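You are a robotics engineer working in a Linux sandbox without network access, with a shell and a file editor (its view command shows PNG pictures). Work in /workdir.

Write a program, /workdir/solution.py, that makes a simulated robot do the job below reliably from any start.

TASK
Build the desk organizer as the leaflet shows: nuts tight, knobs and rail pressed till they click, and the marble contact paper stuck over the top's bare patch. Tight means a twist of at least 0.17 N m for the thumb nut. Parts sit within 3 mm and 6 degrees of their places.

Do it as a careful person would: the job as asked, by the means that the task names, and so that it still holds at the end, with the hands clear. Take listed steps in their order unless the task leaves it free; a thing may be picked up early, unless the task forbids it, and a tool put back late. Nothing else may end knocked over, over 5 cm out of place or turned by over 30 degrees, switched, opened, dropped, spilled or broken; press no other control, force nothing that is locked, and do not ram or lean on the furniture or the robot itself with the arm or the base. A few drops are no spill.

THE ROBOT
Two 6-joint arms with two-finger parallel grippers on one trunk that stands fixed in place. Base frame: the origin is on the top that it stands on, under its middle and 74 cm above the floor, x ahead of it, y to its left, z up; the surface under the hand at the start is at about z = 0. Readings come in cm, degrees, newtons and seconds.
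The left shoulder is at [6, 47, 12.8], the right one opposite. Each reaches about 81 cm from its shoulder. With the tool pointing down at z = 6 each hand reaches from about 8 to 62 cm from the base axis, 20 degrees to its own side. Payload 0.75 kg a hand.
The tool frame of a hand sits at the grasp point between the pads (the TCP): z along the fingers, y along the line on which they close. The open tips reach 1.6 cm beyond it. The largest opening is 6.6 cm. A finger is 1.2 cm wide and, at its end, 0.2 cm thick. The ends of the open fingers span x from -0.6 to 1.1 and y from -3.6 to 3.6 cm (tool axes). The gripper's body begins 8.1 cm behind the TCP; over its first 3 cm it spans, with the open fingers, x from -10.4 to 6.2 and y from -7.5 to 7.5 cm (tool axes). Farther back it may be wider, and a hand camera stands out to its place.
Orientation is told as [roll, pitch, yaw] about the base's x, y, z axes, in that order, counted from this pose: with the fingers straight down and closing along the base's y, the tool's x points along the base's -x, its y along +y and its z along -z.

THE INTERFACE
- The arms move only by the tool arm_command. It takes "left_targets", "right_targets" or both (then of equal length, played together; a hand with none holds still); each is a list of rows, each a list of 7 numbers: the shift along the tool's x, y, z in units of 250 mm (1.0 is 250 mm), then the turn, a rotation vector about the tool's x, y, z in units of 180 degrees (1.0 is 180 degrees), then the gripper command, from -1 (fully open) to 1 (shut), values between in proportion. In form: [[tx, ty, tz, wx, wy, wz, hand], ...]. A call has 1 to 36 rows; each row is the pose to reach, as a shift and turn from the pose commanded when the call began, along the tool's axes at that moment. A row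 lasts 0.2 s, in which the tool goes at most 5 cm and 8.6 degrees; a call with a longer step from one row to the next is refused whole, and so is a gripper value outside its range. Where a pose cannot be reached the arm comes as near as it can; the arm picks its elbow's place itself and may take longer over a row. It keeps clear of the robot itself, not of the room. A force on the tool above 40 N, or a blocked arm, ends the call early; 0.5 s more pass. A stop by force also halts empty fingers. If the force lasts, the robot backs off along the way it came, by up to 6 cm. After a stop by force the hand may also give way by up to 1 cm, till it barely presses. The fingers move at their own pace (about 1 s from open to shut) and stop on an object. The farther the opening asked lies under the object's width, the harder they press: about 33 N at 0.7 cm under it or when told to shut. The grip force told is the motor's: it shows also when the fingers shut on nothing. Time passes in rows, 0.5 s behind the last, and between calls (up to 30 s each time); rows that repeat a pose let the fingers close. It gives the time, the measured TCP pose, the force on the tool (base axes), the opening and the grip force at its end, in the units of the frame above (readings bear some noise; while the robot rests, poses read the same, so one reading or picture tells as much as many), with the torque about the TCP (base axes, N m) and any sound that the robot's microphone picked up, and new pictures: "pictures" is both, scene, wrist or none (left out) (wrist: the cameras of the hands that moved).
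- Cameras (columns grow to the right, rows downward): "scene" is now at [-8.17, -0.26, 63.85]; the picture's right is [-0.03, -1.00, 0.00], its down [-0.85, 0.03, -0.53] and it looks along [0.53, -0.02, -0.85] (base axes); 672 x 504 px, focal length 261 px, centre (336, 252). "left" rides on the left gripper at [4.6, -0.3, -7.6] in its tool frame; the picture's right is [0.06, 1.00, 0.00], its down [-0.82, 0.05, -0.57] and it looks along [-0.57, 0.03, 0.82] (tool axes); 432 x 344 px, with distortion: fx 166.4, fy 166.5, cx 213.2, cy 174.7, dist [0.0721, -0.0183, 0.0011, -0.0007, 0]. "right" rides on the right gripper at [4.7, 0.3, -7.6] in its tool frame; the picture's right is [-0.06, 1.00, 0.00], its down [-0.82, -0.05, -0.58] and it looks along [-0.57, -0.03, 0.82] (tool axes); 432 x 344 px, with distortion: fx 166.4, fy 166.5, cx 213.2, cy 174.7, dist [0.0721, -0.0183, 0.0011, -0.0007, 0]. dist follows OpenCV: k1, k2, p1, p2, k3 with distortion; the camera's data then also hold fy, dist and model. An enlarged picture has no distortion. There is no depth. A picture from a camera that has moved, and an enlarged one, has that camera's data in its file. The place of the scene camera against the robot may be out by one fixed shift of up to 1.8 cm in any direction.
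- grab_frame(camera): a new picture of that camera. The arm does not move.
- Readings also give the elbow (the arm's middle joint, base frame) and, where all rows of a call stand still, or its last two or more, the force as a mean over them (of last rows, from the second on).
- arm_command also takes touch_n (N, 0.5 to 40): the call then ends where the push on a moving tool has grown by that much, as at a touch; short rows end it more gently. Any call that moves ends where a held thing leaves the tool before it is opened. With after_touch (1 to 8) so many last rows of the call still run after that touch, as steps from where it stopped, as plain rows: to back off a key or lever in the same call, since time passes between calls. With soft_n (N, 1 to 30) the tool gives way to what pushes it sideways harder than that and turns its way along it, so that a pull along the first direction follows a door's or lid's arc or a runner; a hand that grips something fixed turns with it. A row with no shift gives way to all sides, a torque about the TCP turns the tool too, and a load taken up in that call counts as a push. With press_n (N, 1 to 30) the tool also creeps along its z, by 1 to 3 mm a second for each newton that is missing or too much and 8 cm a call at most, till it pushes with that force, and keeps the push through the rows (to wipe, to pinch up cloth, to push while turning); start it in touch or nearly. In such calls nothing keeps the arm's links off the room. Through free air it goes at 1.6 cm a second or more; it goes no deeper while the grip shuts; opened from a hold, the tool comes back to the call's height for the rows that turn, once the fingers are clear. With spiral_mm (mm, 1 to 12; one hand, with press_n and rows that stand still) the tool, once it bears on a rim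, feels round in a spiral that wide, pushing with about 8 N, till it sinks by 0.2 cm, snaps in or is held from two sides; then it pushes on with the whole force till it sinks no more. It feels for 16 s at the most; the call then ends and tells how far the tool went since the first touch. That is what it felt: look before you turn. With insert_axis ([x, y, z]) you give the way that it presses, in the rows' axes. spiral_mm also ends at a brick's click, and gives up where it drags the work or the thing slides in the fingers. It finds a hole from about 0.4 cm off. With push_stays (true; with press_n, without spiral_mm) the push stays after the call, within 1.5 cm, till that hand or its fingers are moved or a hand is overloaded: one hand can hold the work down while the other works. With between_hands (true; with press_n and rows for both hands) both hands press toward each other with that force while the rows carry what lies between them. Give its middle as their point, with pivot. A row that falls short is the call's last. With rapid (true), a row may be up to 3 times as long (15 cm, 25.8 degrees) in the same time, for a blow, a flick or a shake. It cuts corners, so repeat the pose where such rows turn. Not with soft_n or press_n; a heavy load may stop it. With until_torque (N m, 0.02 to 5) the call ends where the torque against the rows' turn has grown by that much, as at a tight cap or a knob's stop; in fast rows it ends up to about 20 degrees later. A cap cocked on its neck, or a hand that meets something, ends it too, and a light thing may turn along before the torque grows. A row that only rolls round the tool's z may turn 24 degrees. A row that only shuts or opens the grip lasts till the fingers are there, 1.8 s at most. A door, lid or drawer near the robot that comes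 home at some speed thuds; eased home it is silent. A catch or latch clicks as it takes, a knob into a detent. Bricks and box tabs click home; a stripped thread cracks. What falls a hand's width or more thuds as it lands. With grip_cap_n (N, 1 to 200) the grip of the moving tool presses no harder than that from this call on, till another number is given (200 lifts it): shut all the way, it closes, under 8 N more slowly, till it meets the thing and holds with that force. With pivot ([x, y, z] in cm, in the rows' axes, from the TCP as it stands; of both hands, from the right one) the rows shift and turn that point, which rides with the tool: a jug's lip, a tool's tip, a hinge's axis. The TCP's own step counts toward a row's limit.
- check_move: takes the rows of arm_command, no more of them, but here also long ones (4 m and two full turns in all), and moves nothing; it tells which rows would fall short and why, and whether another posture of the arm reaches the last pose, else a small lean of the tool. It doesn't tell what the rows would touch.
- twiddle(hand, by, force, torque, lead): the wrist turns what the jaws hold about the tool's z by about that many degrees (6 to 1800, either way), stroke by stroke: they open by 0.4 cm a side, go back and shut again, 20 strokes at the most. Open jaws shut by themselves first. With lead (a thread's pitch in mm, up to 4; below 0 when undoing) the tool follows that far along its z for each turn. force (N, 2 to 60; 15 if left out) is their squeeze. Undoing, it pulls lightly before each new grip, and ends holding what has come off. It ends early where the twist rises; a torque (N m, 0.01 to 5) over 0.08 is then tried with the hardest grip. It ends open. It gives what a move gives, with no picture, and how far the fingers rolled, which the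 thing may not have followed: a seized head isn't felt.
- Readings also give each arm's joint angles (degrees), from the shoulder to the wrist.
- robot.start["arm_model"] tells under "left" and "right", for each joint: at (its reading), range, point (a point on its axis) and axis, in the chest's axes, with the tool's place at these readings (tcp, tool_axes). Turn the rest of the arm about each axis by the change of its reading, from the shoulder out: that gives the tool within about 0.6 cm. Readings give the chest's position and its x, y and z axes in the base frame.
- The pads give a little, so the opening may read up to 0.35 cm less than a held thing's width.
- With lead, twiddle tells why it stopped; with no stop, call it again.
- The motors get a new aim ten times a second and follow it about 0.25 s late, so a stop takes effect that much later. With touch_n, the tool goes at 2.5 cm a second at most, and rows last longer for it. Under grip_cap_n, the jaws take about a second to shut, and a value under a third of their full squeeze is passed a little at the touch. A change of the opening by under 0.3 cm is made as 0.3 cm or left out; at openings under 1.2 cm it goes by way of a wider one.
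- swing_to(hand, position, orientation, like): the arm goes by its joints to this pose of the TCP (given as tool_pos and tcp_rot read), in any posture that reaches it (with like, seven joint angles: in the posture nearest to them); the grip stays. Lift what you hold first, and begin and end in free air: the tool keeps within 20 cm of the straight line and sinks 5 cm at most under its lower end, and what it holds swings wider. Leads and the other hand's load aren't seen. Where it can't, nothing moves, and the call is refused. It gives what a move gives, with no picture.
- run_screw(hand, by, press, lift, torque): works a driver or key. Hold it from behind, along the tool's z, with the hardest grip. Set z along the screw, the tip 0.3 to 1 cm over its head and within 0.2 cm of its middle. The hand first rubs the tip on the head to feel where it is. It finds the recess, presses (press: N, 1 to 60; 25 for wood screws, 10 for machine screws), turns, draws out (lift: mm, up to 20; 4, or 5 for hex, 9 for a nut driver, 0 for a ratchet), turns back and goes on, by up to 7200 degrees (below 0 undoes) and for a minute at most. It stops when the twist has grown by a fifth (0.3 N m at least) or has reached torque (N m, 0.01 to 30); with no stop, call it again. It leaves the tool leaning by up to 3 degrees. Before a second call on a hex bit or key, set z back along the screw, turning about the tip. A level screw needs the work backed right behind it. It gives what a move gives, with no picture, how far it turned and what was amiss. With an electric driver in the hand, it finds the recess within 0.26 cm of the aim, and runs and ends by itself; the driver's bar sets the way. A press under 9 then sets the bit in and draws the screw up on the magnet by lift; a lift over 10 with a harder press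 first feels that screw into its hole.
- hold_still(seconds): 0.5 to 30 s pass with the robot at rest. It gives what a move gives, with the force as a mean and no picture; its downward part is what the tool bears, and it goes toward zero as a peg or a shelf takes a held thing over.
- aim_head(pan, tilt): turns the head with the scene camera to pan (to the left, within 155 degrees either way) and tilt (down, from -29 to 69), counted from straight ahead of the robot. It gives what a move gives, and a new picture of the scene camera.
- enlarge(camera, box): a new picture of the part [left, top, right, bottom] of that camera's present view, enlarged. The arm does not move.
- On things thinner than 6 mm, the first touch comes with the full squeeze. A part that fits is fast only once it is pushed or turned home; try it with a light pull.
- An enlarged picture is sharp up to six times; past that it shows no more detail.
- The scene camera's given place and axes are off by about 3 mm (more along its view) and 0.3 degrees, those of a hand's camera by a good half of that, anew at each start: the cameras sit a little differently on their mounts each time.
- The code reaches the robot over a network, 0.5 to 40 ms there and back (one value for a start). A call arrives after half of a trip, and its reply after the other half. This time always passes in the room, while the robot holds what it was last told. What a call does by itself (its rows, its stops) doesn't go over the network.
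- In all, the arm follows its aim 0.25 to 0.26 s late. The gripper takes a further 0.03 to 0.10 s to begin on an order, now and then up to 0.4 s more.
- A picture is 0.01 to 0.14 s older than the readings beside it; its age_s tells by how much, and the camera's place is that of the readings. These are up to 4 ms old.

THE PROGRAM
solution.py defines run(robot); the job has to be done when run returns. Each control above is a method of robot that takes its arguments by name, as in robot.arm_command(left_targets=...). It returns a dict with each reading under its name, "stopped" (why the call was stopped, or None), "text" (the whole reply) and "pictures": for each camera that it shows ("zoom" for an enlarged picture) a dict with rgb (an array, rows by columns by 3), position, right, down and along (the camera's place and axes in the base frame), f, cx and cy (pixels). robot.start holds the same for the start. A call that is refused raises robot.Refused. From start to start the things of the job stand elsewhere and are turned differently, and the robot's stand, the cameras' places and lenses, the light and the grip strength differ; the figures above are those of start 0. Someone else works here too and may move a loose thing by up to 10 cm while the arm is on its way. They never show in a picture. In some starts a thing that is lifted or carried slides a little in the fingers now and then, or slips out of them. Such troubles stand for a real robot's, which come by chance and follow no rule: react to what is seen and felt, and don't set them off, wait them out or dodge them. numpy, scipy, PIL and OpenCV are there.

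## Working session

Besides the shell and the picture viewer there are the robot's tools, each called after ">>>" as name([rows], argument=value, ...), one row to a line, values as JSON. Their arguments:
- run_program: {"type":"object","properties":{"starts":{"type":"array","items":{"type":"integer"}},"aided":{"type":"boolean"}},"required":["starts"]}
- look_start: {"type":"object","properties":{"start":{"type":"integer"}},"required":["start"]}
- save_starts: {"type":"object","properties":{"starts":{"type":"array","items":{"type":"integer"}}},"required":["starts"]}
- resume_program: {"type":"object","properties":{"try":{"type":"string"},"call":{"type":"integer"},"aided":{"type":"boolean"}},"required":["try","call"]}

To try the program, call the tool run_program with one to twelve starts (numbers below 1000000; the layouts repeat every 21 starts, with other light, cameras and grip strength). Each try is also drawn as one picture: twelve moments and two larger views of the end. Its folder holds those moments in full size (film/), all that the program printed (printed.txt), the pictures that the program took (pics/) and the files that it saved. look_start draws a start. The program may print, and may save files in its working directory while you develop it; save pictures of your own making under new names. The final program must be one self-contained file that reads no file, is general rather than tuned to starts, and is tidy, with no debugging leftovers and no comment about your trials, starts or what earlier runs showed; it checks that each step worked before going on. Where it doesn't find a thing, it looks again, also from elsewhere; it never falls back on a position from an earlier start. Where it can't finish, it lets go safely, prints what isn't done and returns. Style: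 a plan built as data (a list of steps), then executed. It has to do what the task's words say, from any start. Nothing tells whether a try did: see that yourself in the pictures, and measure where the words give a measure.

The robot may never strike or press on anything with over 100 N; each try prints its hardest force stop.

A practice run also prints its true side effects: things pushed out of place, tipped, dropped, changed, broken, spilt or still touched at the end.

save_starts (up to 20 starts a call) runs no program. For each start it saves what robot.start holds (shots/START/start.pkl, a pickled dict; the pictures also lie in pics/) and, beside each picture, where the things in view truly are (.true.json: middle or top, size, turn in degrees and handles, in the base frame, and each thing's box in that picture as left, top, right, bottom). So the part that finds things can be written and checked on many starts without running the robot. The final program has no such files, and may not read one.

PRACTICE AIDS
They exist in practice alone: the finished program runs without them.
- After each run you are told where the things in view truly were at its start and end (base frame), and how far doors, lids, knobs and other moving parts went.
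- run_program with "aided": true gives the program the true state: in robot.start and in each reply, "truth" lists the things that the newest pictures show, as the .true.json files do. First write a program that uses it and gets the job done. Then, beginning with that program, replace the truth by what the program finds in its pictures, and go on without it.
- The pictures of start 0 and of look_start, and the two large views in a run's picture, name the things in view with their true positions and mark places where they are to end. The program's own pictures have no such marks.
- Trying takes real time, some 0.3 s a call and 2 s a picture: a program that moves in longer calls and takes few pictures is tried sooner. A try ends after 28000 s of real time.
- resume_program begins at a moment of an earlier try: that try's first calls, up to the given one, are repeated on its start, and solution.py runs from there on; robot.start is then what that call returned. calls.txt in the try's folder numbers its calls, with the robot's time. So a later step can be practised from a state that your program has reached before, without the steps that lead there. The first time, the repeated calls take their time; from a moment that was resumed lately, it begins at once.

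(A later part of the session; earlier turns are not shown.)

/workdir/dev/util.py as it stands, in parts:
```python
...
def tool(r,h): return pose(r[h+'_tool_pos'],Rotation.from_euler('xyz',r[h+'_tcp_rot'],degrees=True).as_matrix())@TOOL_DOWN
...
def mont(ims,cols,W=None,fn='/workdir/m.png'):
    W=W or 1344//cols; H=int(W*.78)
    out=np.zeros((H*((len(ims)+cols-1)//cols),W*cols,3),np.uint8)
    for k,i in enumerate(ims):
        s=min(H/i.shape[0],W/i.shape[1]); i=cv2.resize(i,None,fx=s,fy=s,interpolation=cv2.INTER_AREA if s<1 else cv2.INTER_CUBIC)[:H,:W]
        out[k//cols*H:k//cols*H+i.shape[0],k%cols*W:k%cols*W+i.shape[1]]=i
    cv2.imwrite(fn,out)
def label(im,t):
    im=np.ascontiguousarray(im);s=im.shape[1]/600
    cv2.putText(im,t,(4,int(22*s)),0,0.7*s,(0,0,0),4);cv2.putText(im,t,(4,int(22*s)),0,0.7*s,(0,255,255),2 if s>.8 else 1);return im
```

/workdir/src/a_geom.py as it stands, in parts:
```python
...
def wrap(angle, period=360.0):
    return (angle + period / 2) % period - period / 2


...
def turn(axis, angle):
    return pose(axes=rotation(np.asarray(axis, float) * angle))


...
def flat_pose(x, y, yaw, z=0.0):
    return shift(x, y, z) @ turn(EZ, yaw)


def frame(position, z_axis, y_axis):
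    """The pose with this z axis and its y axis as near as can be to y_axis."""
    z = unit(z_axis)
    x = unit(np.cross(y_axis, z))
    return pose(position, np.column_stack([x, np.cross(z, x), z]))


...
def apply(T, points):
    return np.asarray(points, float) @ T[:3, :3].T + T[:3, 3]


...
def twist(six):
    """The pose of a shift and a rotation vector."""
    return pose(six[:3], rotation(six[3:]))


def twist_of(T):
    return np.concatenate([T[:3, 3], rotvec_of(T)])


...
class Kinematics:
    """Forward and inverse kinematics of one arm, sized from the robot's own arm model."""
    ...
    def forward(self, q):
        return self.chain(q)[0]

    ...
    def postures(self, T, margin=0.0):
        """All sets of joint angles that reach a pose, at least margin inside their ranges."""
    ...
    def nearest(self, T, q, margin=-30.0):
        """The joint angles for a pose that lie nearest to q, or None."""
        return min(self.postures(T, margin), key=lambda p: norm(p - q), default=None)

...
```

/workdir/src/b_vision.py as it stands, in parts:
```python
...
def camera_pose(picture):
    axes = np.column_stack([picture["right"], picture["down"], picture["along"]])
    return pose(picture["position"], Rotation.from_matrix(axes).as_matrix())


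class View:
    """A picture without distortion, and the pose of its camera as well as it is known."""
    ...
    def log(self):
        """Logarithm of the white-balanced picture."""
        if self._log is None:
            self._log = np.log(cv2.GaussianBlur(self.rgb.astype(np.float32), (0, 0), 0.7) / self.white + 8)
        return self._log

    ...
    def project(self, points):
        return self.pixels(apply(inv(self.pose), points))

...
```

View /workdir/m.png

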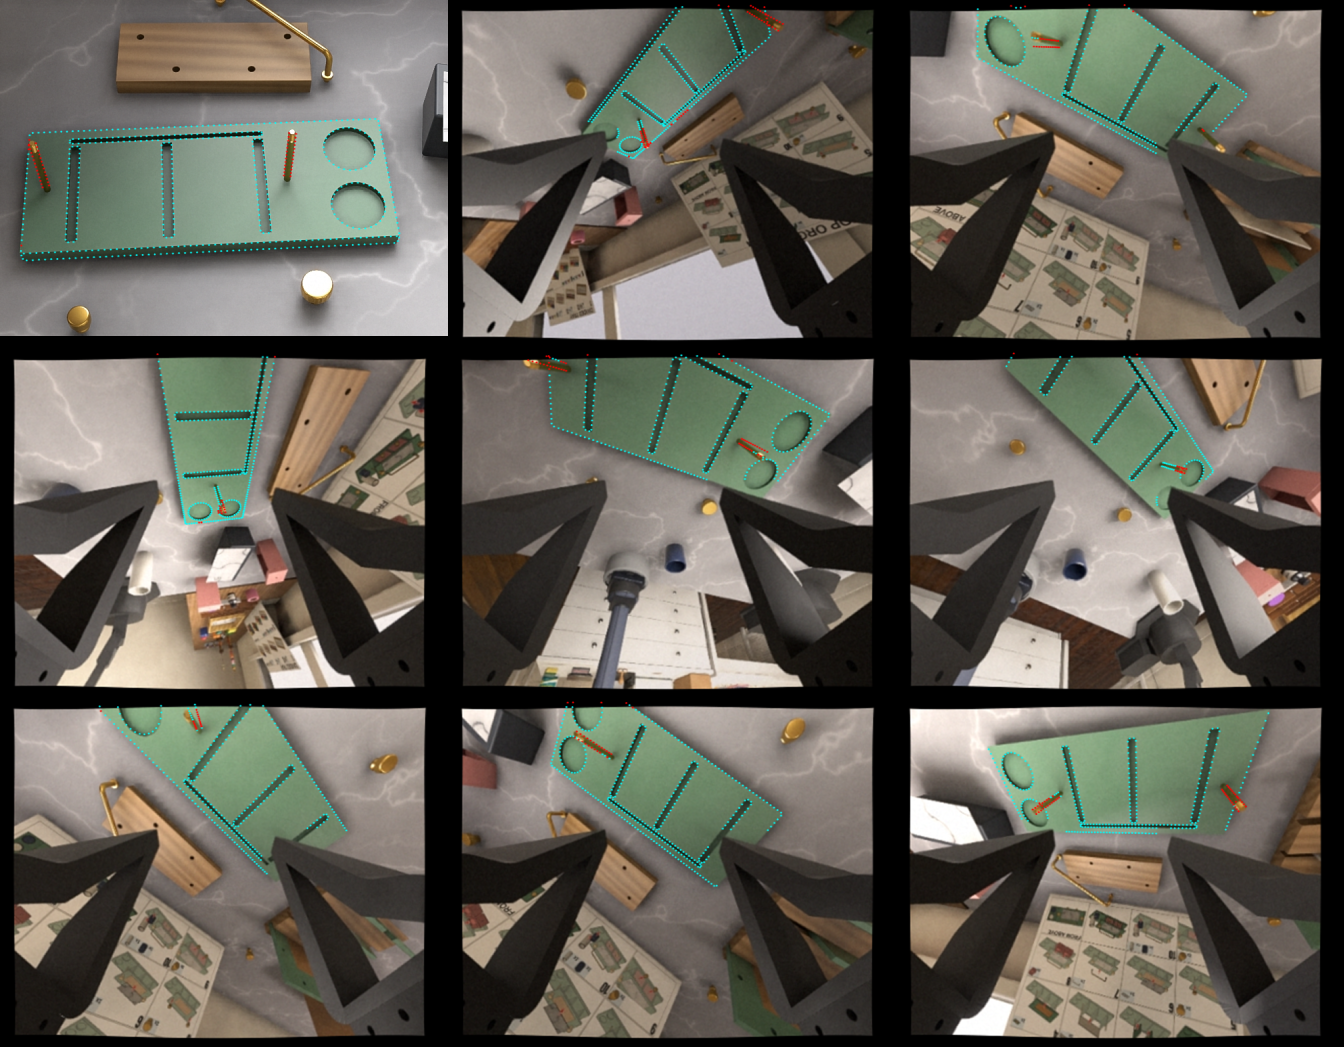

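```bash
cd /workdir; cat > dev/cal2.py <<'E'
from util import *
from scipy.optimize import least_squares
OUT=pickle.load(open(sys.argv[1],'rb'))
for s,D in OUT.items():
  for h in('left','right'):
    K=Kinematics(D['model'][h],np.array([0,0,12.8]))
    R=[r for r in D['rec'] if r['cam']==h and r['sup']>.75 and r['tag']=='cal']
    for r in R:
        r['q']=K.nearest(r['T'],np.array(r['r'][h+'_joint angles'])[K.JOINTS]); r['L']=np.linalg.cholesky(r['I']).T
    def res(p,raw=False):
        o=[]
        for r in R:
            C=flat_pose(*p[12:15],p[15])@K.forward(r['q']+p[:6])@inv(r['T'])@r['C0']@twist(p[6:12])
            e=twist_of(inv(r['C0'])@C)-r['x']
            M=inv(r['T'])@r['C0']
            o.append(twist_of(M@inv(C)@r['C0']@twist(r['x'])@inv(M)) if raw else r['L']@e)
        return np.array(o) if raw else np.r_[np.ravel(o),p[:6]/5,p[6:9]/.15,p[9:12]/.2,p[12:15]/.3,p[15]/.2]
    p=least_squares(res,np.zeros(16)).x
    print(s,h,len(R),p.round(2),'chi',np.std(res(p)).round(2),res(p,True).std(0))
for r in OUT[0]['rec']:
    if r['tag']=='step': print(r['T'][:3,3],r['E'],r['r']['left_contact_force'])
E
python3 dev/cal2.py dev/cal1.pkl
```

```text
0 left 11 [ 0.24 -0.18 -0.1   0.42 -1.11 -0.93 -0.07  0.14  0.43  0.04  0.12  0.1  -0.2   0.38  0.2  -0.53] chi 1.61 [0.459 0.231 0.128 0.779 1.51  0.131]
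0 right 9 [ 1.03  1.26 -0.51 -4.63  0.77  3.01 -0.04  0.08 -0.28 -0.02 -0.06 -0.03  0.04  0.54  0.1  -0.07] chi 0.68 [0.061 0.107 0.049 0.291 0.194 0.092]
2 left 12 [-0.83 -0.22  0.11  0.79  2.9   0.91 -0.01 -0.27  0.52 -0.06  0.08  0.06  0.53  0.12 -0.42 -0.53] chi 0.98 [0.069 0.109 0.037 0.308 0.205 0.07 ]
2 right 9 [ 0.57  0.07 -0.01 -2.16  0.98 -2.51  0.01 -0.13 -0.13  0.26  0.07  0.04  0.13  0.25  0.14 -0.28] chi 0.85 [0.153 0.155 0.059 0.415 0.424 0.131]
12 left 12 [ 0.39  0.33  0.16 -2.7   1.39  1.33 -0.05 -0.07 -0.47 -0.08 -0.1  -0.05  0.33  0.   -0.27 -0.31] chi 1.59 [0.447 0.222 0.054 0.679 1.405 0.257]
12 right 9 [ 2.11  1.38 -0.43 -6.3  -0.93 -0.14 -0.07  0.01 -0.16  0.01 -0.15 -0.09 -0.06  0.43  0.    0.02] chi 0.82 [0.153 0.252 0.066 0.709 0.411 0.19 ]
[33.78  0.8  14.99] [-0.077  0.018  0.604  1.541 -0.21   0.982] [4.1, -5.0, 4.3]
[33.45  0.87 14.1 ] [-0.097 -0.02   0.592  1.498 -0.14   0.994] [6.6, -8.9, 0.9]
[33.42  0.9  14.26] [-0.105  0.024  0.613  1.503 -0.177  0.982] [-4.8, 7.8, -3.7]
[33.6   0.76 14.96] [-0.058  0.027  0.599  1.503 -0.173  0.981] [-9.2, 14.9, -4.5]
[34.02  0.78 15.  ] [-0.102  0.035  0.605  1.552 -0.212  1.047] [-9.8, 16.3, -3.9]
[34.39  0.73 14.94] [-0.07   0.009  0.593  1.393 -0.302  0.712] [-9.5, 15.7, -6.4]
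[34.38  0.71 14.75] [-0.017 -0.02   0.567  1.43  -0.405  0.752] [5.1, -8.7, 3.3]
[34.25  0.82 14.11] [-0.104 -0.033  0.613  1.405 -0.219  0.689] [10.9, -16.0, 3.0]
[34.04  1.14 13.89] [-0.087 -0.006  0.602  1.539 -0.242  1.056] [10.6, -17.4, 3.4]
[33.9   1.38 14.01] [-0.078 -0.004  0.596  1.53  -0.252  0.962] [10.4, -16.9, 2.2]
[33.91  1.35 14.32] [-0.052  0.     0.636  1.489 -0.309  0.982] [-4.6, 7.5, -4.3]
[34.09  1.08 14.95] [-0.072  0.024  0.609  1.565 -0.265  1.017] [-9.6, 15.8, -4.9]
[34.1   0.65 14.97] [-0.067  0.048  0.615  1.593 -0.244  1.037] [-9.1, 15.6, -5.2]
[34.1   0.2  14.94] [-0.068  0.017  0.609  1.551 -0.252  1.063] [-8.2, 17.3, -4.7]
[34.01  0.3  14.23] [-0.093 -0.016  0.561  1.532 -0.215  1.109] [9.8, -14.7, 4.0]
[33.85  0.58 13.82] [-0.071 -0.016  0.597  1.513 -0.247  0.987] [11.3, -17.9, 3.8]
[33.85  0.59 13.7 ] [-0.076 -0.007  0.603  1.486 -0.235  0.984] [9.3, -16.3, 2.9]
[33.88  0.59 13.23] [-0.075 -0.032  0.59   1.505 -0.201  1.075] [9.3, -16.3, 3.6]
[33.78  0.78 13.4 ] [-0.039 -0.01   0.595  1.476 -0.247  0.972] [-2.0, 3.2, -4.5]
[33.8   0.77 13.92] [-0.088 -0.012  0.573  1.5   -0.217  0.978] [-0.4, 0.4, -2.6]
[33.8   0.79 14.49] [-0.075 -0.001  0.606  1.512 -0.255  0.993] [-0.5, 2.4, -3.0]
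[33.81  0.8  15.07] [-0.074  0.031  0.618  1.525 -0.235  0.99 ] [-4.2, 6.5, -3.7]
[33.9   0.69 15.08] [-0.074  0.016  0.613  1.531 -0.285  0.966] [3.0, -5.1, 2.5]
[33.92  0.66 14.43] [-0.068 -0.012  0.59   1.519 -0.265  0.973] [7.3, -11.9, 3.0]
```

```bash
cd /workdir; cat > solution.py <<'E'
import sys,pickle,time,os
sys.path.insert(0,'/workdir/dev')
from util import *
LOG=[]
def rpy(T): return [float(v) for v in Rotation.from_matrix((T@TOOL_DOWN)[:3,:3]).as_euler('xyz',degrees=True)]
def run(robot):
    def call(name,tag=None,**k):
        try: r=getattr(robot,name)(**k)
        except robot.Refused as e:
            print('refused',name,tag,e); return None
        LOG.append((name,tag,k,r,0)); return r
    S=robot.start; start=int(os.getcwd().split('start')[-1])
    LOG.append(('start',None,{},S,0))
    tr=lambda n:[t for t in S['truth'] if t['name']==n]
    B=tr('organizer base')[0]; c=np.array(B['centre']); c[2]=1
    K={h:Kinematics(S['arm_model'][h],np.array([0,0,12.8])) for h in('left','right')}
    M={h:inv(tool(S,h))@camera_pose(S['pictures'][h]) for h in K}
    def swing(h,q,tag=None):
        T=K[h].forward(np.array(q,float)); q=[float(v) for v in q]
        return call('swing_to',tag,hand=h,position=T[:3,3].tolist(),orientation=rpy(T),like=q[:2]+[0]+q[2:])
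    HOME=[-20,-25,92,0,110,0]
    for h in K: swing(h,HOME)
    rng=np.random.default_rng(start)
    def szoom(X,w,tag):
        u,v=SV.project(np.array(X,float)); call('enlarge',tag,camera='scene',box=[u-w/2,v-w*.375,u+w/2,v+w*.375])
    p=call('aim_head',pan=0,tilt=55)['pictures']['scene']; SV=View(p,camera_pose(p))
    szoom(c+[0,0,1],SV.f*.55,'base')
    if start==12:
        q0={'left':np.array([55,25,70,0,85,20.]),'right':np.array([10,0,100,20,70,20.])}
        cur={}
        for h in K: swing(h,q0[h]); cur[h]=K[h].forward(q0[h])
        d=0
        for st in [.04]*8+[.15]*6+[-.15]*10+[-.04]*10+[.15]*8+[.04]*10+[2,-2,2,-2,1.2,-1.2,1.2,.3,.3,-1.4,-.3,-.3]:
            d+=st; rows={}
            for h in K:
                T=K[h].forward(q0[h]+d); x=twist_of(inv(cur[h])@T); cur[h]=T
                rows[h+'_targets']=[(x/[25,25,25,180,180,180]).tolist()+[-1]]
            call('arm_command',('step',{h:q0[h]+d for h in K}),**rows)
        # gripper portraits
        swing('right',HOME)
        for roll in (0,90,180):
            T=frame([30,0,30],[0,-1,0],[.6,0,.8] if roll==0 else [.8,0,-.6] if roll==90 else [-.6,0,-.8])
            swing('left',K['left'].postures(T,2)[0])
            szoom([30,10,30],SV.f*.75,'grip')
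            if roll!=90:
                call('arm_command',left_targets=[[0]*6+[1]]);szoom([30,10,30],SV.f*.75,'grip')
                szoom([30,2,30],SV.f*.25,'grip')
                call('enlarge','shut',camera='left',box=[0,0,432,344])
                call('arm_command',left_targets=[[0]*6+[-1]])
            else: szoom([30,2,30],SV.f*.25,'grip')
    elif start==0:
        for name,h,dist in (('thumb nut','right',16),('drawer knob','left',16),('brass rail','left',22),('marble contact paper','right',24),('little drawer','right',22),('short upright','left',26),('short cup','left',20)):
            t=min(tr(name),key=lambda t:np.hypot(t['centre'][0]-25,t['centre'][1]));X=np.array(t['centre']);n=0;az0=[]
            for _ in range(4000):
                az=rng.uniform(0,360);el=rng.uniform(25,45) if dist<20 else rng.uniform(30,55)
                if any(abs(wrap(az-a))<45 for a in az0): continue
                z=-(turn(EZ,az)@turn(EY,-el))[:3,0]
                T=frame([0,0,0],z,np.cross(z,-EZ)); T[:3,3]=X-z*(dist+5)-T[:3,:3]@M[h][:3,3]
                qs=K[h].postures(T,5)
                if not qs or T[2,3]<(9 if abs(T[1,3])<12 and dist<20 and abs(z[1])<.4 and z[0]>0 else 14) or not 5<apply(T,[0,0,-22])[0]<52: continue
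                if swing(h,qs[0]):
                    call('enlarge',name,camera=h,box=[213-75,0,213+75,120] if dist>=20 else [213-45,25,213+45,97]);n+=1;az0.append(az)
                if n==3: break
            swing(h,HOME)
    else:
        for h in K:
            n=0
            while n<20:
                tilt=rng.uniform(0,25) if n<12 else rng.uniform(30,70)
                T=turn(EZ,rng.uniform(0,360))@turn(EY,tilt)@turn(EZ,rng.uniform(0,360))@TOOL_DOWN
                T[:3,3]=c+[0,rng.uniform(-6,6),0]-T[:3,:3]@np.array([rng.uniform(-2,1),0,rng.uniform(11,22)])
                qs=K[h].postures(T,5)
                if not qs or T[2,3]<12 or min(apply(T,[[x,y,-8] for x in(-10.4,6.2) for y in(-7.5,7.5)])[:,2])<15 or not 5<apply(T,[0,0,-22])[0]<52: continue
                n+=1
                if swing(h,qs[0],('cal',qs[0])):
                    call('hold_still',seconds=0.5)
                    call('enlarge','cal',camera=h,box=[66,0,366,238])
            swing(h,HOME)
    pickle.dump(LOG,open('log.pkl','wb'))
E
```

```text
(no output)
```

>>> run_program(starts=[0,2,12,13], aided=true)

```text
start 0: the program ran to its end; ended at 64 s after 43 calls; force stops 0; side effects: none; picture: runs/006_start0/film.png
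truly, at the start (base frame, cm): organizer base middle [32.0, 0.7, 4.2], turned -87.0 degrees; short upright middle [27.4, 40.1, 3.6], turned -81.0 degrees; short upright middle [29.4, 27.7, 3.6], turned -81.0 degrees; short upright middle [32.9, 34.6, 3.6], turned -81.0 degrees; back panel middle [37.5, 35.4, 3.6], turned -81.0 degrees; top panel middle [42.0, 36.1, 6.6], turned -81.0 degrees; little drawer middle [48.3, -28.7, 4.9], turned 103.0 degrees; little drawer middle [32.0, -45.2, 4.9], turned -179.0 degrees; tall cup middle [16.0, -27.1, 4.5], turned -104.0 degrees; short cup middle [8.9, -7.8, 2.3], turned -84.0 degrees; marble contact paper middle [35.8, -26.8, 6.0], turned -98.0 degrees; thumb nut middle [22.2, -8.1, 1.1], turned 173.0 degrees; thumb nut middle [63.0, -26.9, 1.1], turned 103.0 degrees; drawer knob middle [53.0, 30.0, 1.3], turned 25.0 degrees; drawer knob middle [19.3, 10.4, 1.3], turned 72.0 degrees; brass rail middle [49.3, -5.3, 2.1], turned 46.0 degrees
truly, at the end (base frame, cm): organizer base middle [32.0, 0.7, 4.2], turned -87.0 degrees; short upright middle [27.4, 40.1, 3.6], turned -81.0 degrees; short upright middle [29.4, 27.7, 3.6], turned -81.0 degrees; short upright middle [32.9, 34.6, 3.6], turned -81.0 degrees; back panel middle [37.5, 35.4, 3.6], turned -81.0 degrees; top panel middle [42.0, 36.1, 6.6], turned -81.0 degrees; little drawer middle [48.3, -28.7, 4.9], turned 103.0 degrees; little drawer middle [32.0, -45.2, 4.9], turned -179.0 degrees; tall cup middle [16.0, -27.1, 4.5], turned -104.0 degrees; short cup middle [8.9, -7.8, 2.3], turned -84.0 degrees; marble contact paper middle [35.8, -26.8, 6.0], turned -98.0 degrees; thumb nut middle [22.2, -8.1, 1.1], turned 173.0 degrees; thumb nut middle [63.0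, -26.9, 1.1], turned 103.0 degrees; drawer knob middle [53.0, 30.0, 1.3], turned 25.0 degrees; drawer knob middle [19.3, 10.4, 1.3], turned 72.0 degrees; brass rail middle [49.3, -5.3, 2.1], turned 46.0 degrees

start 2: the program ran to its end; ended at 138 s after 126 calls; force stops 0; side effects: none; picture: runs/006_start2/film.png
truly, at the start (base frame, cm): organizer base middle [26.8, 2.0, 4.2], turned -90.0 degrees; short upright middle [17.8, 37.4, 3.6], turned -83.0 degrees; short upright middle [19.5, 24.9, 3.6], turned -83.0 degrees; short upright middle [23.2, 31.7, 3.6], turned -83.0 degrees; back panel middle [27.8, 32.3, 3.6], turned -83.0 degrees; top panel middle [32.3, 32.9, 6.6], turned -83.0 degrees; little drawer middle [46.3, -18.2, 4.9], turned -75.0 degrees; little drawer middle [20.2, -20.9, 4.9], turned -77.0 degrees; tall cup middle [31.9, -50.3, 4.5], turned -60.0 degrees; short cup middle [10.3, -0.2, 2.3], turned 20.0 degrees; marble contact paper middle [33.9, -26.2, 6.0], turned -89.0 degrees; thumb nut middle [16.4, 1.0, 1.1], turned -42.0 degrees; thumb nut middle [21.2, -31.1, 1.1], turned 140.0 degrees; drawer knob middle [48.4, 10.5, 1.3], turned -152.0 degrees; drawer knob middle [48.9, -29.3, 1.3], turned -32.0 degrees; brass rail middle [41.7, 12.2, 0.4], turned 131.0 degrees
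truly, at the end (base frame, cm): organizer base middle [26.8, 2.0, 4.2], turned -90.0 degrees; short upright middle [17.8, 37.4, 3.6], turned -83.0 degrees; short upright middle [19.5, 24.9, 3.6], turned -83.0 degrees; short upright middle [23.2, 31.7, 3.6], turned -83.0 degrees; back panel middle [27.8, 32.3, 3.6], turned -83.0 degrees; top panel middle [32.3, 32.9, 6.6], turned -83.0 degrees; little drawer middle [46.3, -18.2, 4.9], turned -75.0 degrees; little drawer middle [20.2, -20.9, 4.9], turned -77.0 degrees; tall cup middle [31.9, -50.3, 4.5], turned -60.0 degrees; short cup middle [10.3, -0.2, 2.3], turned 20.0 degrees; marble contact paper middle [33.9, -26.2, 6.0], turned -89.0 degrees; thumb nut middle [16.4, 1.0, 1.1], turned -42.0 degrees; thumb nut middle [21.2, -31.1, 1.1], turned 140.0 degrees; drawer knob middle [48.4, 10.5, 1.3], turned -152.0 degrees; drawer knob middle [48.9, -29.3, 1.3], turned -32.0 degrees; brass rail middle [41.7, 12.2, 0.4], turned 131.0 degrees

start 12: the program ran to its end; ended at 73 s after 88 calls; force stops 0; side effects: none; picture: runs/006_start12/film.png
truly, at the start (base frame, cm): organizer base middle [34.4, 3.7, 4.2], turned -90.0 degrees; short upright middle [20.0, 42.4, 3.6], turned -88.0 degrees; short upright middle [20.5, 29.8, 3.6], turned -88.0 degrees; short upright middle [24.9, 36.3, 3.6], turned -88.0 degrees; back panel middle [29.5, 36.5, 3.6], turned -88.0 degrees; top panel middle [34.1, 36.7, 6.6], turned -88.0 degrees; little drawer middle [49.8, -16.8, 4.9], turned -56.0 degrees; little drawer middle [46.2, -40.3, 4.9], turned -178.0 degrees; tall cup middle [17.2, -27.3, 4.5], turned 28.0 degrees; short cup middle [14.9, 5.3, 2.3], turned 104.0 degrees; marble contact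 paper middle [38.4, -27.6, 6.0], turned -87.0 degrees; thumb nut middle [26.4, -28.1, 1.1], turned 119.0 degrees; thumb nut middle [21.9, -15.8, 1.1], turned 145.0 degrees; drawer knob middle [52.7, -0.9, 1.3], turned -83.0 degrees; drawer knob middle [52.4, 15.5, 1.3], turned 4.0 degrees; brass rail middle [50.0, 1.8, 3.2], turned -100.0 degrees
truly, at the end (base frame, cm): organizer base middle [34.4, 3.7, 4.2], turned -90.0 degrees; short upright middle [20.0, 42.4, 3.6], turned -88.0 degrees; short upright middle [20.5, 29.8, 3.6], turned -88.0 degrees; short upright middle [24.9, 36.3, 3.6], turned -88.0 degrees; back panel middle [29.5, 36.5, 3.6], turned -88.0 degrees; top panel middle [34.1, 36.7, 6.6], turned -88.0 degrees; little drawer middle [49.8, -16.8, 4.9], turned -56.0 degrees; little drawer middle [46.2, -40.3, 4.9], turned -178.0 degrees; tall cup middle [17.2, -27.3, 4.5], turned 28.0 degrees; short cup middle [14.9, 5.3, 2.3], turned 104.0 degrees; marble contact paper middle [38.4, -27.6, 6.0], turned -87.0 degrees; thumb nut middle [26.4, -28.1, 1.1], turned 119.0 degrees; thumb nut middle [21.9, -15.8, 1.1], turned 145.0 degrees; drawer knob middle [52.7, -0.9, 1.3], turned -83.0 degrees; drawer knob middle [52.4, 15.5, 1.3], turned 4.0 degrees; brass rail middle [50.0, 1.8, 3.2], turned -100.0 degrees

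start 13: the program ran to its end; ended at 154 s after 126 calls; force stops 0; side effects: none; picture: runs/006_start13/film.png
truly, at the start (base frame, cm): organizer base middle [28.0, 1.7, 4.2], turned -90.0 degrees; short upright middle [32.2, 39.8, 3.6], turned -98.0 degrees; short upright middle [30.5, 27.3, 3.6], turned -98.0 degrees; short upright middle [35.9, 32.9, 3.6], turned -98.0 degrees; back panel middle [40.5, 32.3, 3.6], turned -98.0 degrees; top panel middle [45.0, 31.7, 6.6], turned -98.0 degrees; little drawer middle [37.7, -43.3, 4.9], turned 107.0 degrees; little drawer middle [57.5, -21.6, 4.9], turned -156.0 degrees; tall cup middle [18.9, -28.2, 4.5], turned -131.0 degrees; short cup middle [23.2, -45.0, 2.3], turned 3.0 degrees; marble contact paper middle [39.4, -28.7, 6.0], turned -81.0 degrees; thumb nut middle [27.4, -17.7, 1.1], turned -162.0 degrees; thumb nut middle [21.1, -35.9, 1.1], turned 21.0 degrees; drawer knob middle [44.6, -9.1, 1.3], turned -157.0 degrees; drawer knob middle [43.2, -13.7, 1.3], turned 177.0 degrees; brass rail middle [46.8, 0.6, 2.1], turned -115.0 degrees
truly, at the end (base frame, cm): organizer base middle [28.0, 1.7, 4.2], turned -90.0 degrees; short upright middle [32.2, 39.8, 3.6], turned -98.0 degrees; short upright middle [30.5, 27.3, 3.6], turned -98.0 degrees; short upright middle [35.9, 32.9, 3.6], turned -98.0 degrees; back panel middle [40.5, 32.3, 3.6], turned -98.0 degrees; top panel middle [45.0, 31.7, 6.6], turned -98.0 degrees; little drawer middle [37.7, -43.3, 4.9], turned 107.0 degrees; little drawer middle [57.5, -21.6, 4.9], turned -156.0 degrees; tall cup middle [18.9, -28.2, 4.5], turned -131.0 degrees; short cup middle [23.2, -45.0, 2.3], turned 3.0 degrees; marble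 contact paper middle [39.4, -28.7, 6.0], turned -81.0 degrees; thumb nut middle [27.4, -17.7, 1.1], turned -162.0 degrees; thumb nut middle [21.1, -35.9, 1.1], turned 21.0 degrees; drawer knob middle [44.6, -9.1, 1.3], turned -157.0 degrees; drawer knob middle [43.2, -13.7, 1.3], turned 177.0 degrees; brass rail middle [46.8, 0.6, 2.1], turned -115.0 degrees
```

```bash
cd /workdir; cat > dev/st.py <<'E'
from util import *
L=pickle.load(open(glob.glob('runs/006_start12/log.pkl')[0],'rb'))
K={h:Kinematics(L[0][3]['arm_model'][h],np.array([0,0,12.8])) for h in('left','right')}
for n,tag,k,r,_ in L:
    if tag and tag[0]=='step':
        o=[]
        for h in K:
            q=K[h].nearest(tool(r,h),tag[1][h]);o.append(' '.join('%5.2f'%v for v in tag[1][h]-q))
        print('%5.2f'%(tag[1]['left'][0]-55),'|',' | '.join(o))
mont([r['pictures']['zoom']['rgb'][...,::-1] for n,tag,k,r,_ in L if tag in('grip','shut')][:9],3)
E
python3 dev/st.py
```

```text
 0.04 |  0.06 -0.60 -0.74  0.10 -0.15  0.26 |  0.15 -0.22 -0.29  0.31  0.14 -0.02
 0.08 |  0.10 -0.52 -0.77  0.11  0.13  0.31 |  0.19 -0.17 -0.30  0.35  0.22  0.04
 0.12 |  0.14 -0.52 -0.65  0.12  0.05  0.35 |  0.21 -0.34 -0.26  0.19  0.02  0.01
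 0.16 |  0.16 -0.50 -0.65  0.16  0.14  0.37 |  0.21 -0.34 -0.21  0.20  0.01 -0.01
 0.20 |  0.19 -0.45 -0.64  0.20  0.20  0.40 |  0.18 -0.26 -0.26  0.28  0.21  0.00
 0.24 |  0.24 -0.66 -0.48  0.09 -0.32  0.46 |  0.13 -0.25 -0.35  0.28  0.35 -0.00
 0.28 |  0.28 -0.72 -0.38  0.07 -0.43  0.51 |  0.18 -0.19 -0.36  0.14 -0.03 -0.07
 0.32 |  0.30 -0.70 -0.31  0.17 -0.20  0.53 |  0.20 -0.16 -0.33  0.18  0.03 -0.04
 0.47 |  0.44 -0.59 -0.15 -0.19  0.04  0.61 |  0.32 -0.24 -0.15  0.00 -0.10  0.04
 0.62 |  0.33 -0.65 -0.09  0.05 -0.39  0.49 |  0.05 -0.06 -0.23  0.21  0.17 -0.23
 0.77 |  0.27 -0.59 -0.06  0.19 -0.03  0.44 |  0.17 -0.16 -0.21  0.03  0.25  0.05
 0.92 |  0.35 -0.48 -0.12  0.10  0.04  0.55 |  0.07 -0.24 -0.24  0.09  0.11  0.06
 1.07 |  0.39 -0.52 -0.26  0.00  0.01  0.62 |  0.15 -0.14 -0.20  0.19  0.09 -0.03
 1.22 |  0.36 -0.58 -0.15  0.02 -0.18  0.60 |  0.25 -0.23 -0.14  0.13  0.14  0.08
 1.07 |  0.22 -0.75 -0.30 -0.06 -0.12  0.46 |  0.09 -0.43 -0.35 -0.01 -0.12 -0.11
 0.92 |  0.04 -0.91 -0.45 -0.02 -0.33  0.27 | -0.09 -0.58 -0.49  0.07 -0.29 -0.24
 0.77 | -0.09 -1.11 -0.53  0.03 -0.26  0.12 | -0.24 -0.67 -0.74  0.07 -0.02 -0.38
 0.62 | -0.23 -1.19 -0.73 -0.10  0.20 -0.04 | -0.33 -0.89 -0.77 -0.03 -0.12 -0.25
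 0.47 | -0.18 -1.34 -0.80 -0.24 -0.35  0.12 | -0.44 -1.04 -0.91  0.14 -0.36 -0.34
 0.32 | -0.27 -1.56 -0.81 -0.02 -0.17  0.09 | -0.14 -1.16 -1.03 -0.06 -0.17  0.01
 0.17 | -0.07 -1.66 -0.79 -0.25 -0.18 -0.01 | -0.29 -1.29 -1.12 -0.17 -0.05  0.05
 0.02 | -0.12 -1.73 -0.98 -0.31  0.13  0.04 | -0.08 -1.16 -1.24  0.14  0.01  0.04
-0.13 | -0.22 -1.87 -1.00 -0.14 -0.18 -0.10 | -0.24 -1.20 -1.18  0.09 -0.01  0.02
-0.28 | -0.08 -1.88 -0.88 -0.14 -0.36  0.02 | -0.18 -1.14 -1.11 -0.08  0.16 -0.01
-0.32 | -0.13 -1.75 -0.88 -0.11 -0.11 -0.05 | -0.22 -1.19 -1.11 -0.11  0.10 -0.05
-0.36 | -0.11 -1.81 -0.80 -0.18 -0.34 -0.02 | -0.26 -1.18 -1.16 -0.11  0.10 -0.09
-0.40 | -0.21 -1.71 -0.76 -0.10  0.31 -0.14 | -0.13 -1.25 -1.01 -0.16 -0.17 -0.24
-0.44 | -0.21 -1.72 -0.83 -0.18  0.18 -0.14 | -0.16 -1.26 -0.91  0.24 -0.16 -0.25
-0.48 | -0.25 -1.76 -0.82 -0.22  0.10 -0.17 | -0.19 -1.25 -0.97  0.13 -0.11 -0.22
-0.52 | -0.19 -1.73 -0.92 -0.16  0.01 -0.12 | -0.21 -1.32 -0.93  0.10 -0.17 -0.03
-0.56 | -0.16 -1.78 -0.70 -0.23 -0.37 -0.08 | -0.20 -1.34 -1.02  0.05 -0.20 -0.02
-0.60 | -0.20 -1.80 -0.70  0.05 -0.17 -0.16 | -0.19 -1.36 -0.85 -0.04 -0.35 -0.03
-0.64 | -0.22 -1.86 -0.67  0.01 -0.26 -0.18 | -0.20 -1.38 -0.85 -0.02 -0.32  0.08
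-0.68 | -0.16 -1.69 -0.75 -0.18  0.01 -0.11 | -0.23 -1.31 -0.89 -0.04 -0.13  0.02
-0.53 |  0.02 -1.51 -0.62  0.00 -0.07  0.06 | -0.06 -1.17 -0.62  0.10  0.15  0.14
-0.38 |  0.16 -1.34 -0.47  0.15  0.07  0.21 |  0.07 -0.98 -0.49  0.16 -0.25  0.30
-0.23 |  0.30 -1.21 -0.34 -0.11  0.28  0.39 |  0.22 -0.82 -0.34  0.31 -0.15  0.00
-0.08 |  0.44 -1.06 -0.41  0.03  0.35  0.53 |  0.33 -0.70 -0.17  0.38  0.08  0.06
 0.07 |  0.38 -0.95 -0.27  0.08  0.25  0.39 |  0.35 -0.50 -0.19  0.32 -0.18  0.08
 0.22 |  0.40 -0.74 -0.31 -0.01 -0.11  0.43 |  0.31 -0.36 -0.23  0.32  0.13  0.21
 0.37 |  0.41 -0.62 -0.43  0.13  0.33  0.44 |  0.32 -0.23 -0.26  0.20  0.13  0.22
 0.52 |  0.47 -0.48 -0.42  0.05  0.29  0.52 |  0.32 -0.06 -0.41  0.14  0.40  0.18
 0.56 |  0.42 -0.42 -0.50  0.08  0.42  0.48 |  0.36 -0.05 -0.42 -0.08  0.16  0.29
 0.60 |  0.44 -0.38 -0.47 -0.08  0.24  0.51 |  0.41 -0.08 -0.35 -0.11  0.07  0.30
 0.64 |  0.48 -0.41 -0.37 -0.07  0.19  0.56 |  0.34 -0.21 -0.41  0.09  0.00 -0.06
 0.68 |  0.52 -0.34 -0.40 -0.03  0.26  0.60 |  0.25 -0.16 -0.43  0.09  0.01 -0.06
 0.72 |  0.46 -0.37 -0.56  0.03  0.35  0.54 |  0.30 -0.16 -0.37  0.13  0.07  0.00
 0.76 |  0.35 -0.42 -0.51  0.09  0.26  0.43 |  0.26 -0.19 -0.61 -0.06  0.25  0.27
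 0.80 |  0.31 -0.31 -0.61  0.12  0.37  0.39 |  0.26 -0.12 -0.64  0.06  0.26  0.13
 0.84 |  0.36 -0.44 -0.66 -0.08  0.02  0.47 |  0.20 -0.03 -0.66  0.11  0.34  0.09
 0.88 |  0.37 -0.57 -0.35 -0.01  0.04  0.47 |  0.13 -0.02 -0.59 -0.01  0.28  0.00
 0.92 |  0.38 -0.48 -0.40  0.07  0.22  0.49 |  0.20 -0.15 -0.59  0.11 -0.06  0.02
 2.92 |  0.28 -0.36 -0.06  0.09  0.28  0.68 |  0.18 -0.25 -0.12  0.29  0.21  0.41
 0.92 | -0.19 -1.97 -0.69  0.05 -0.14 -0.13 | -0.05 -1.21 -1.57 -0.18  0.06  0.13
 2.92 |  0.18 -0.39 -0.20  0.10  0.33  0.40 |  0.17 -0.46  0.01  0.28  0.36  0.25
 0.92 | -0.08 -1.93 -1.03 -0.17 -0.08 -0.29 | -0.34 -1.68 -1.03 -0.07  0.09 -0.51
 2.12 |  0.39 -0.73  0.12  0.20  0.09  0.35 |  0.20 -0.48 -0.00  0.23  0.14  0.51
 0.92 | -0.10 -1.88 -0.86 -0.17 -0.30 -0.32 | -0.53 -1.45 -1.19  0.12  0.19 -0.61
 2.12 |  0.43 -0.72  0.02  0.17  0.07  0.40 | -0.00 -0.44 -0.01  0.41  0.06  0.13
 2.42 |  0.57 -0.48  0.17  0.12 -0.24  0.58 |  0.16 -0.29 -0.27  0.24  0.48  0.24
 2.72 |  0.47 -0.23 -0.43  0.02  0.19  0.56 |  0.31 -0.33 -0.09  0.13  0.19  0.27
 1.32 |  0.12 -1.56 -1.63 -0.40  0.09 -0.00 | -0.47 -1.39 -1.22  0.11  0.03 -0.34
 1.02 | -0.01 -1.58 -1.49 -0.28  0.20  0.30 | -0.42 -1.36 -1.22 -0.05  0.07 -0.42
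 0.72 | -0.25 -1.80 -1.11 -0.07 -0.09 -0.00 | -0.21 -1.39 -1.18 -0.26 -0.03 -0.04
```

View /workdir/m.png

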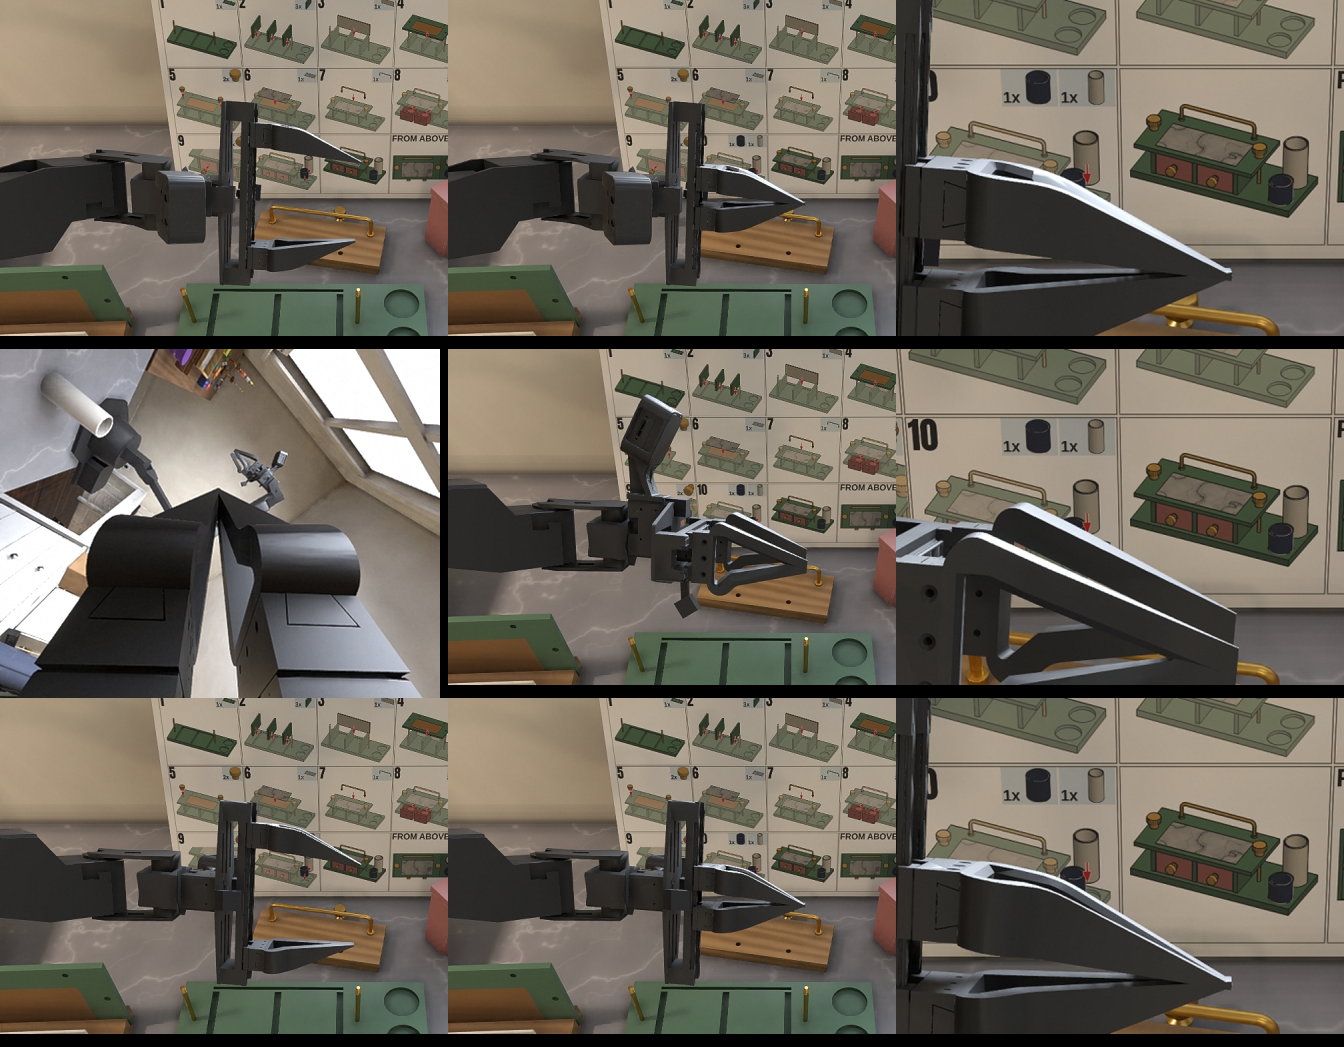

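```bash
cd /workdir; cat > dev/v1.py <<'E'
from util import *
L=pickle.load(open('runs/006_start0/log.pkl','rb'))
ims=[label(r['pictures']['zoom']['rgb'][...,::-1].copy(),f'{i} {tag}') for i,(n,tag,k,r,_) in enumerate(L) if n=='enlarge' and tag!='base']
print(len(ims),ims[0].shape)
mont(ims[:16],4,380)
E
python3 dev/v1.py
```

```text
16 (343, 432, 3)
```

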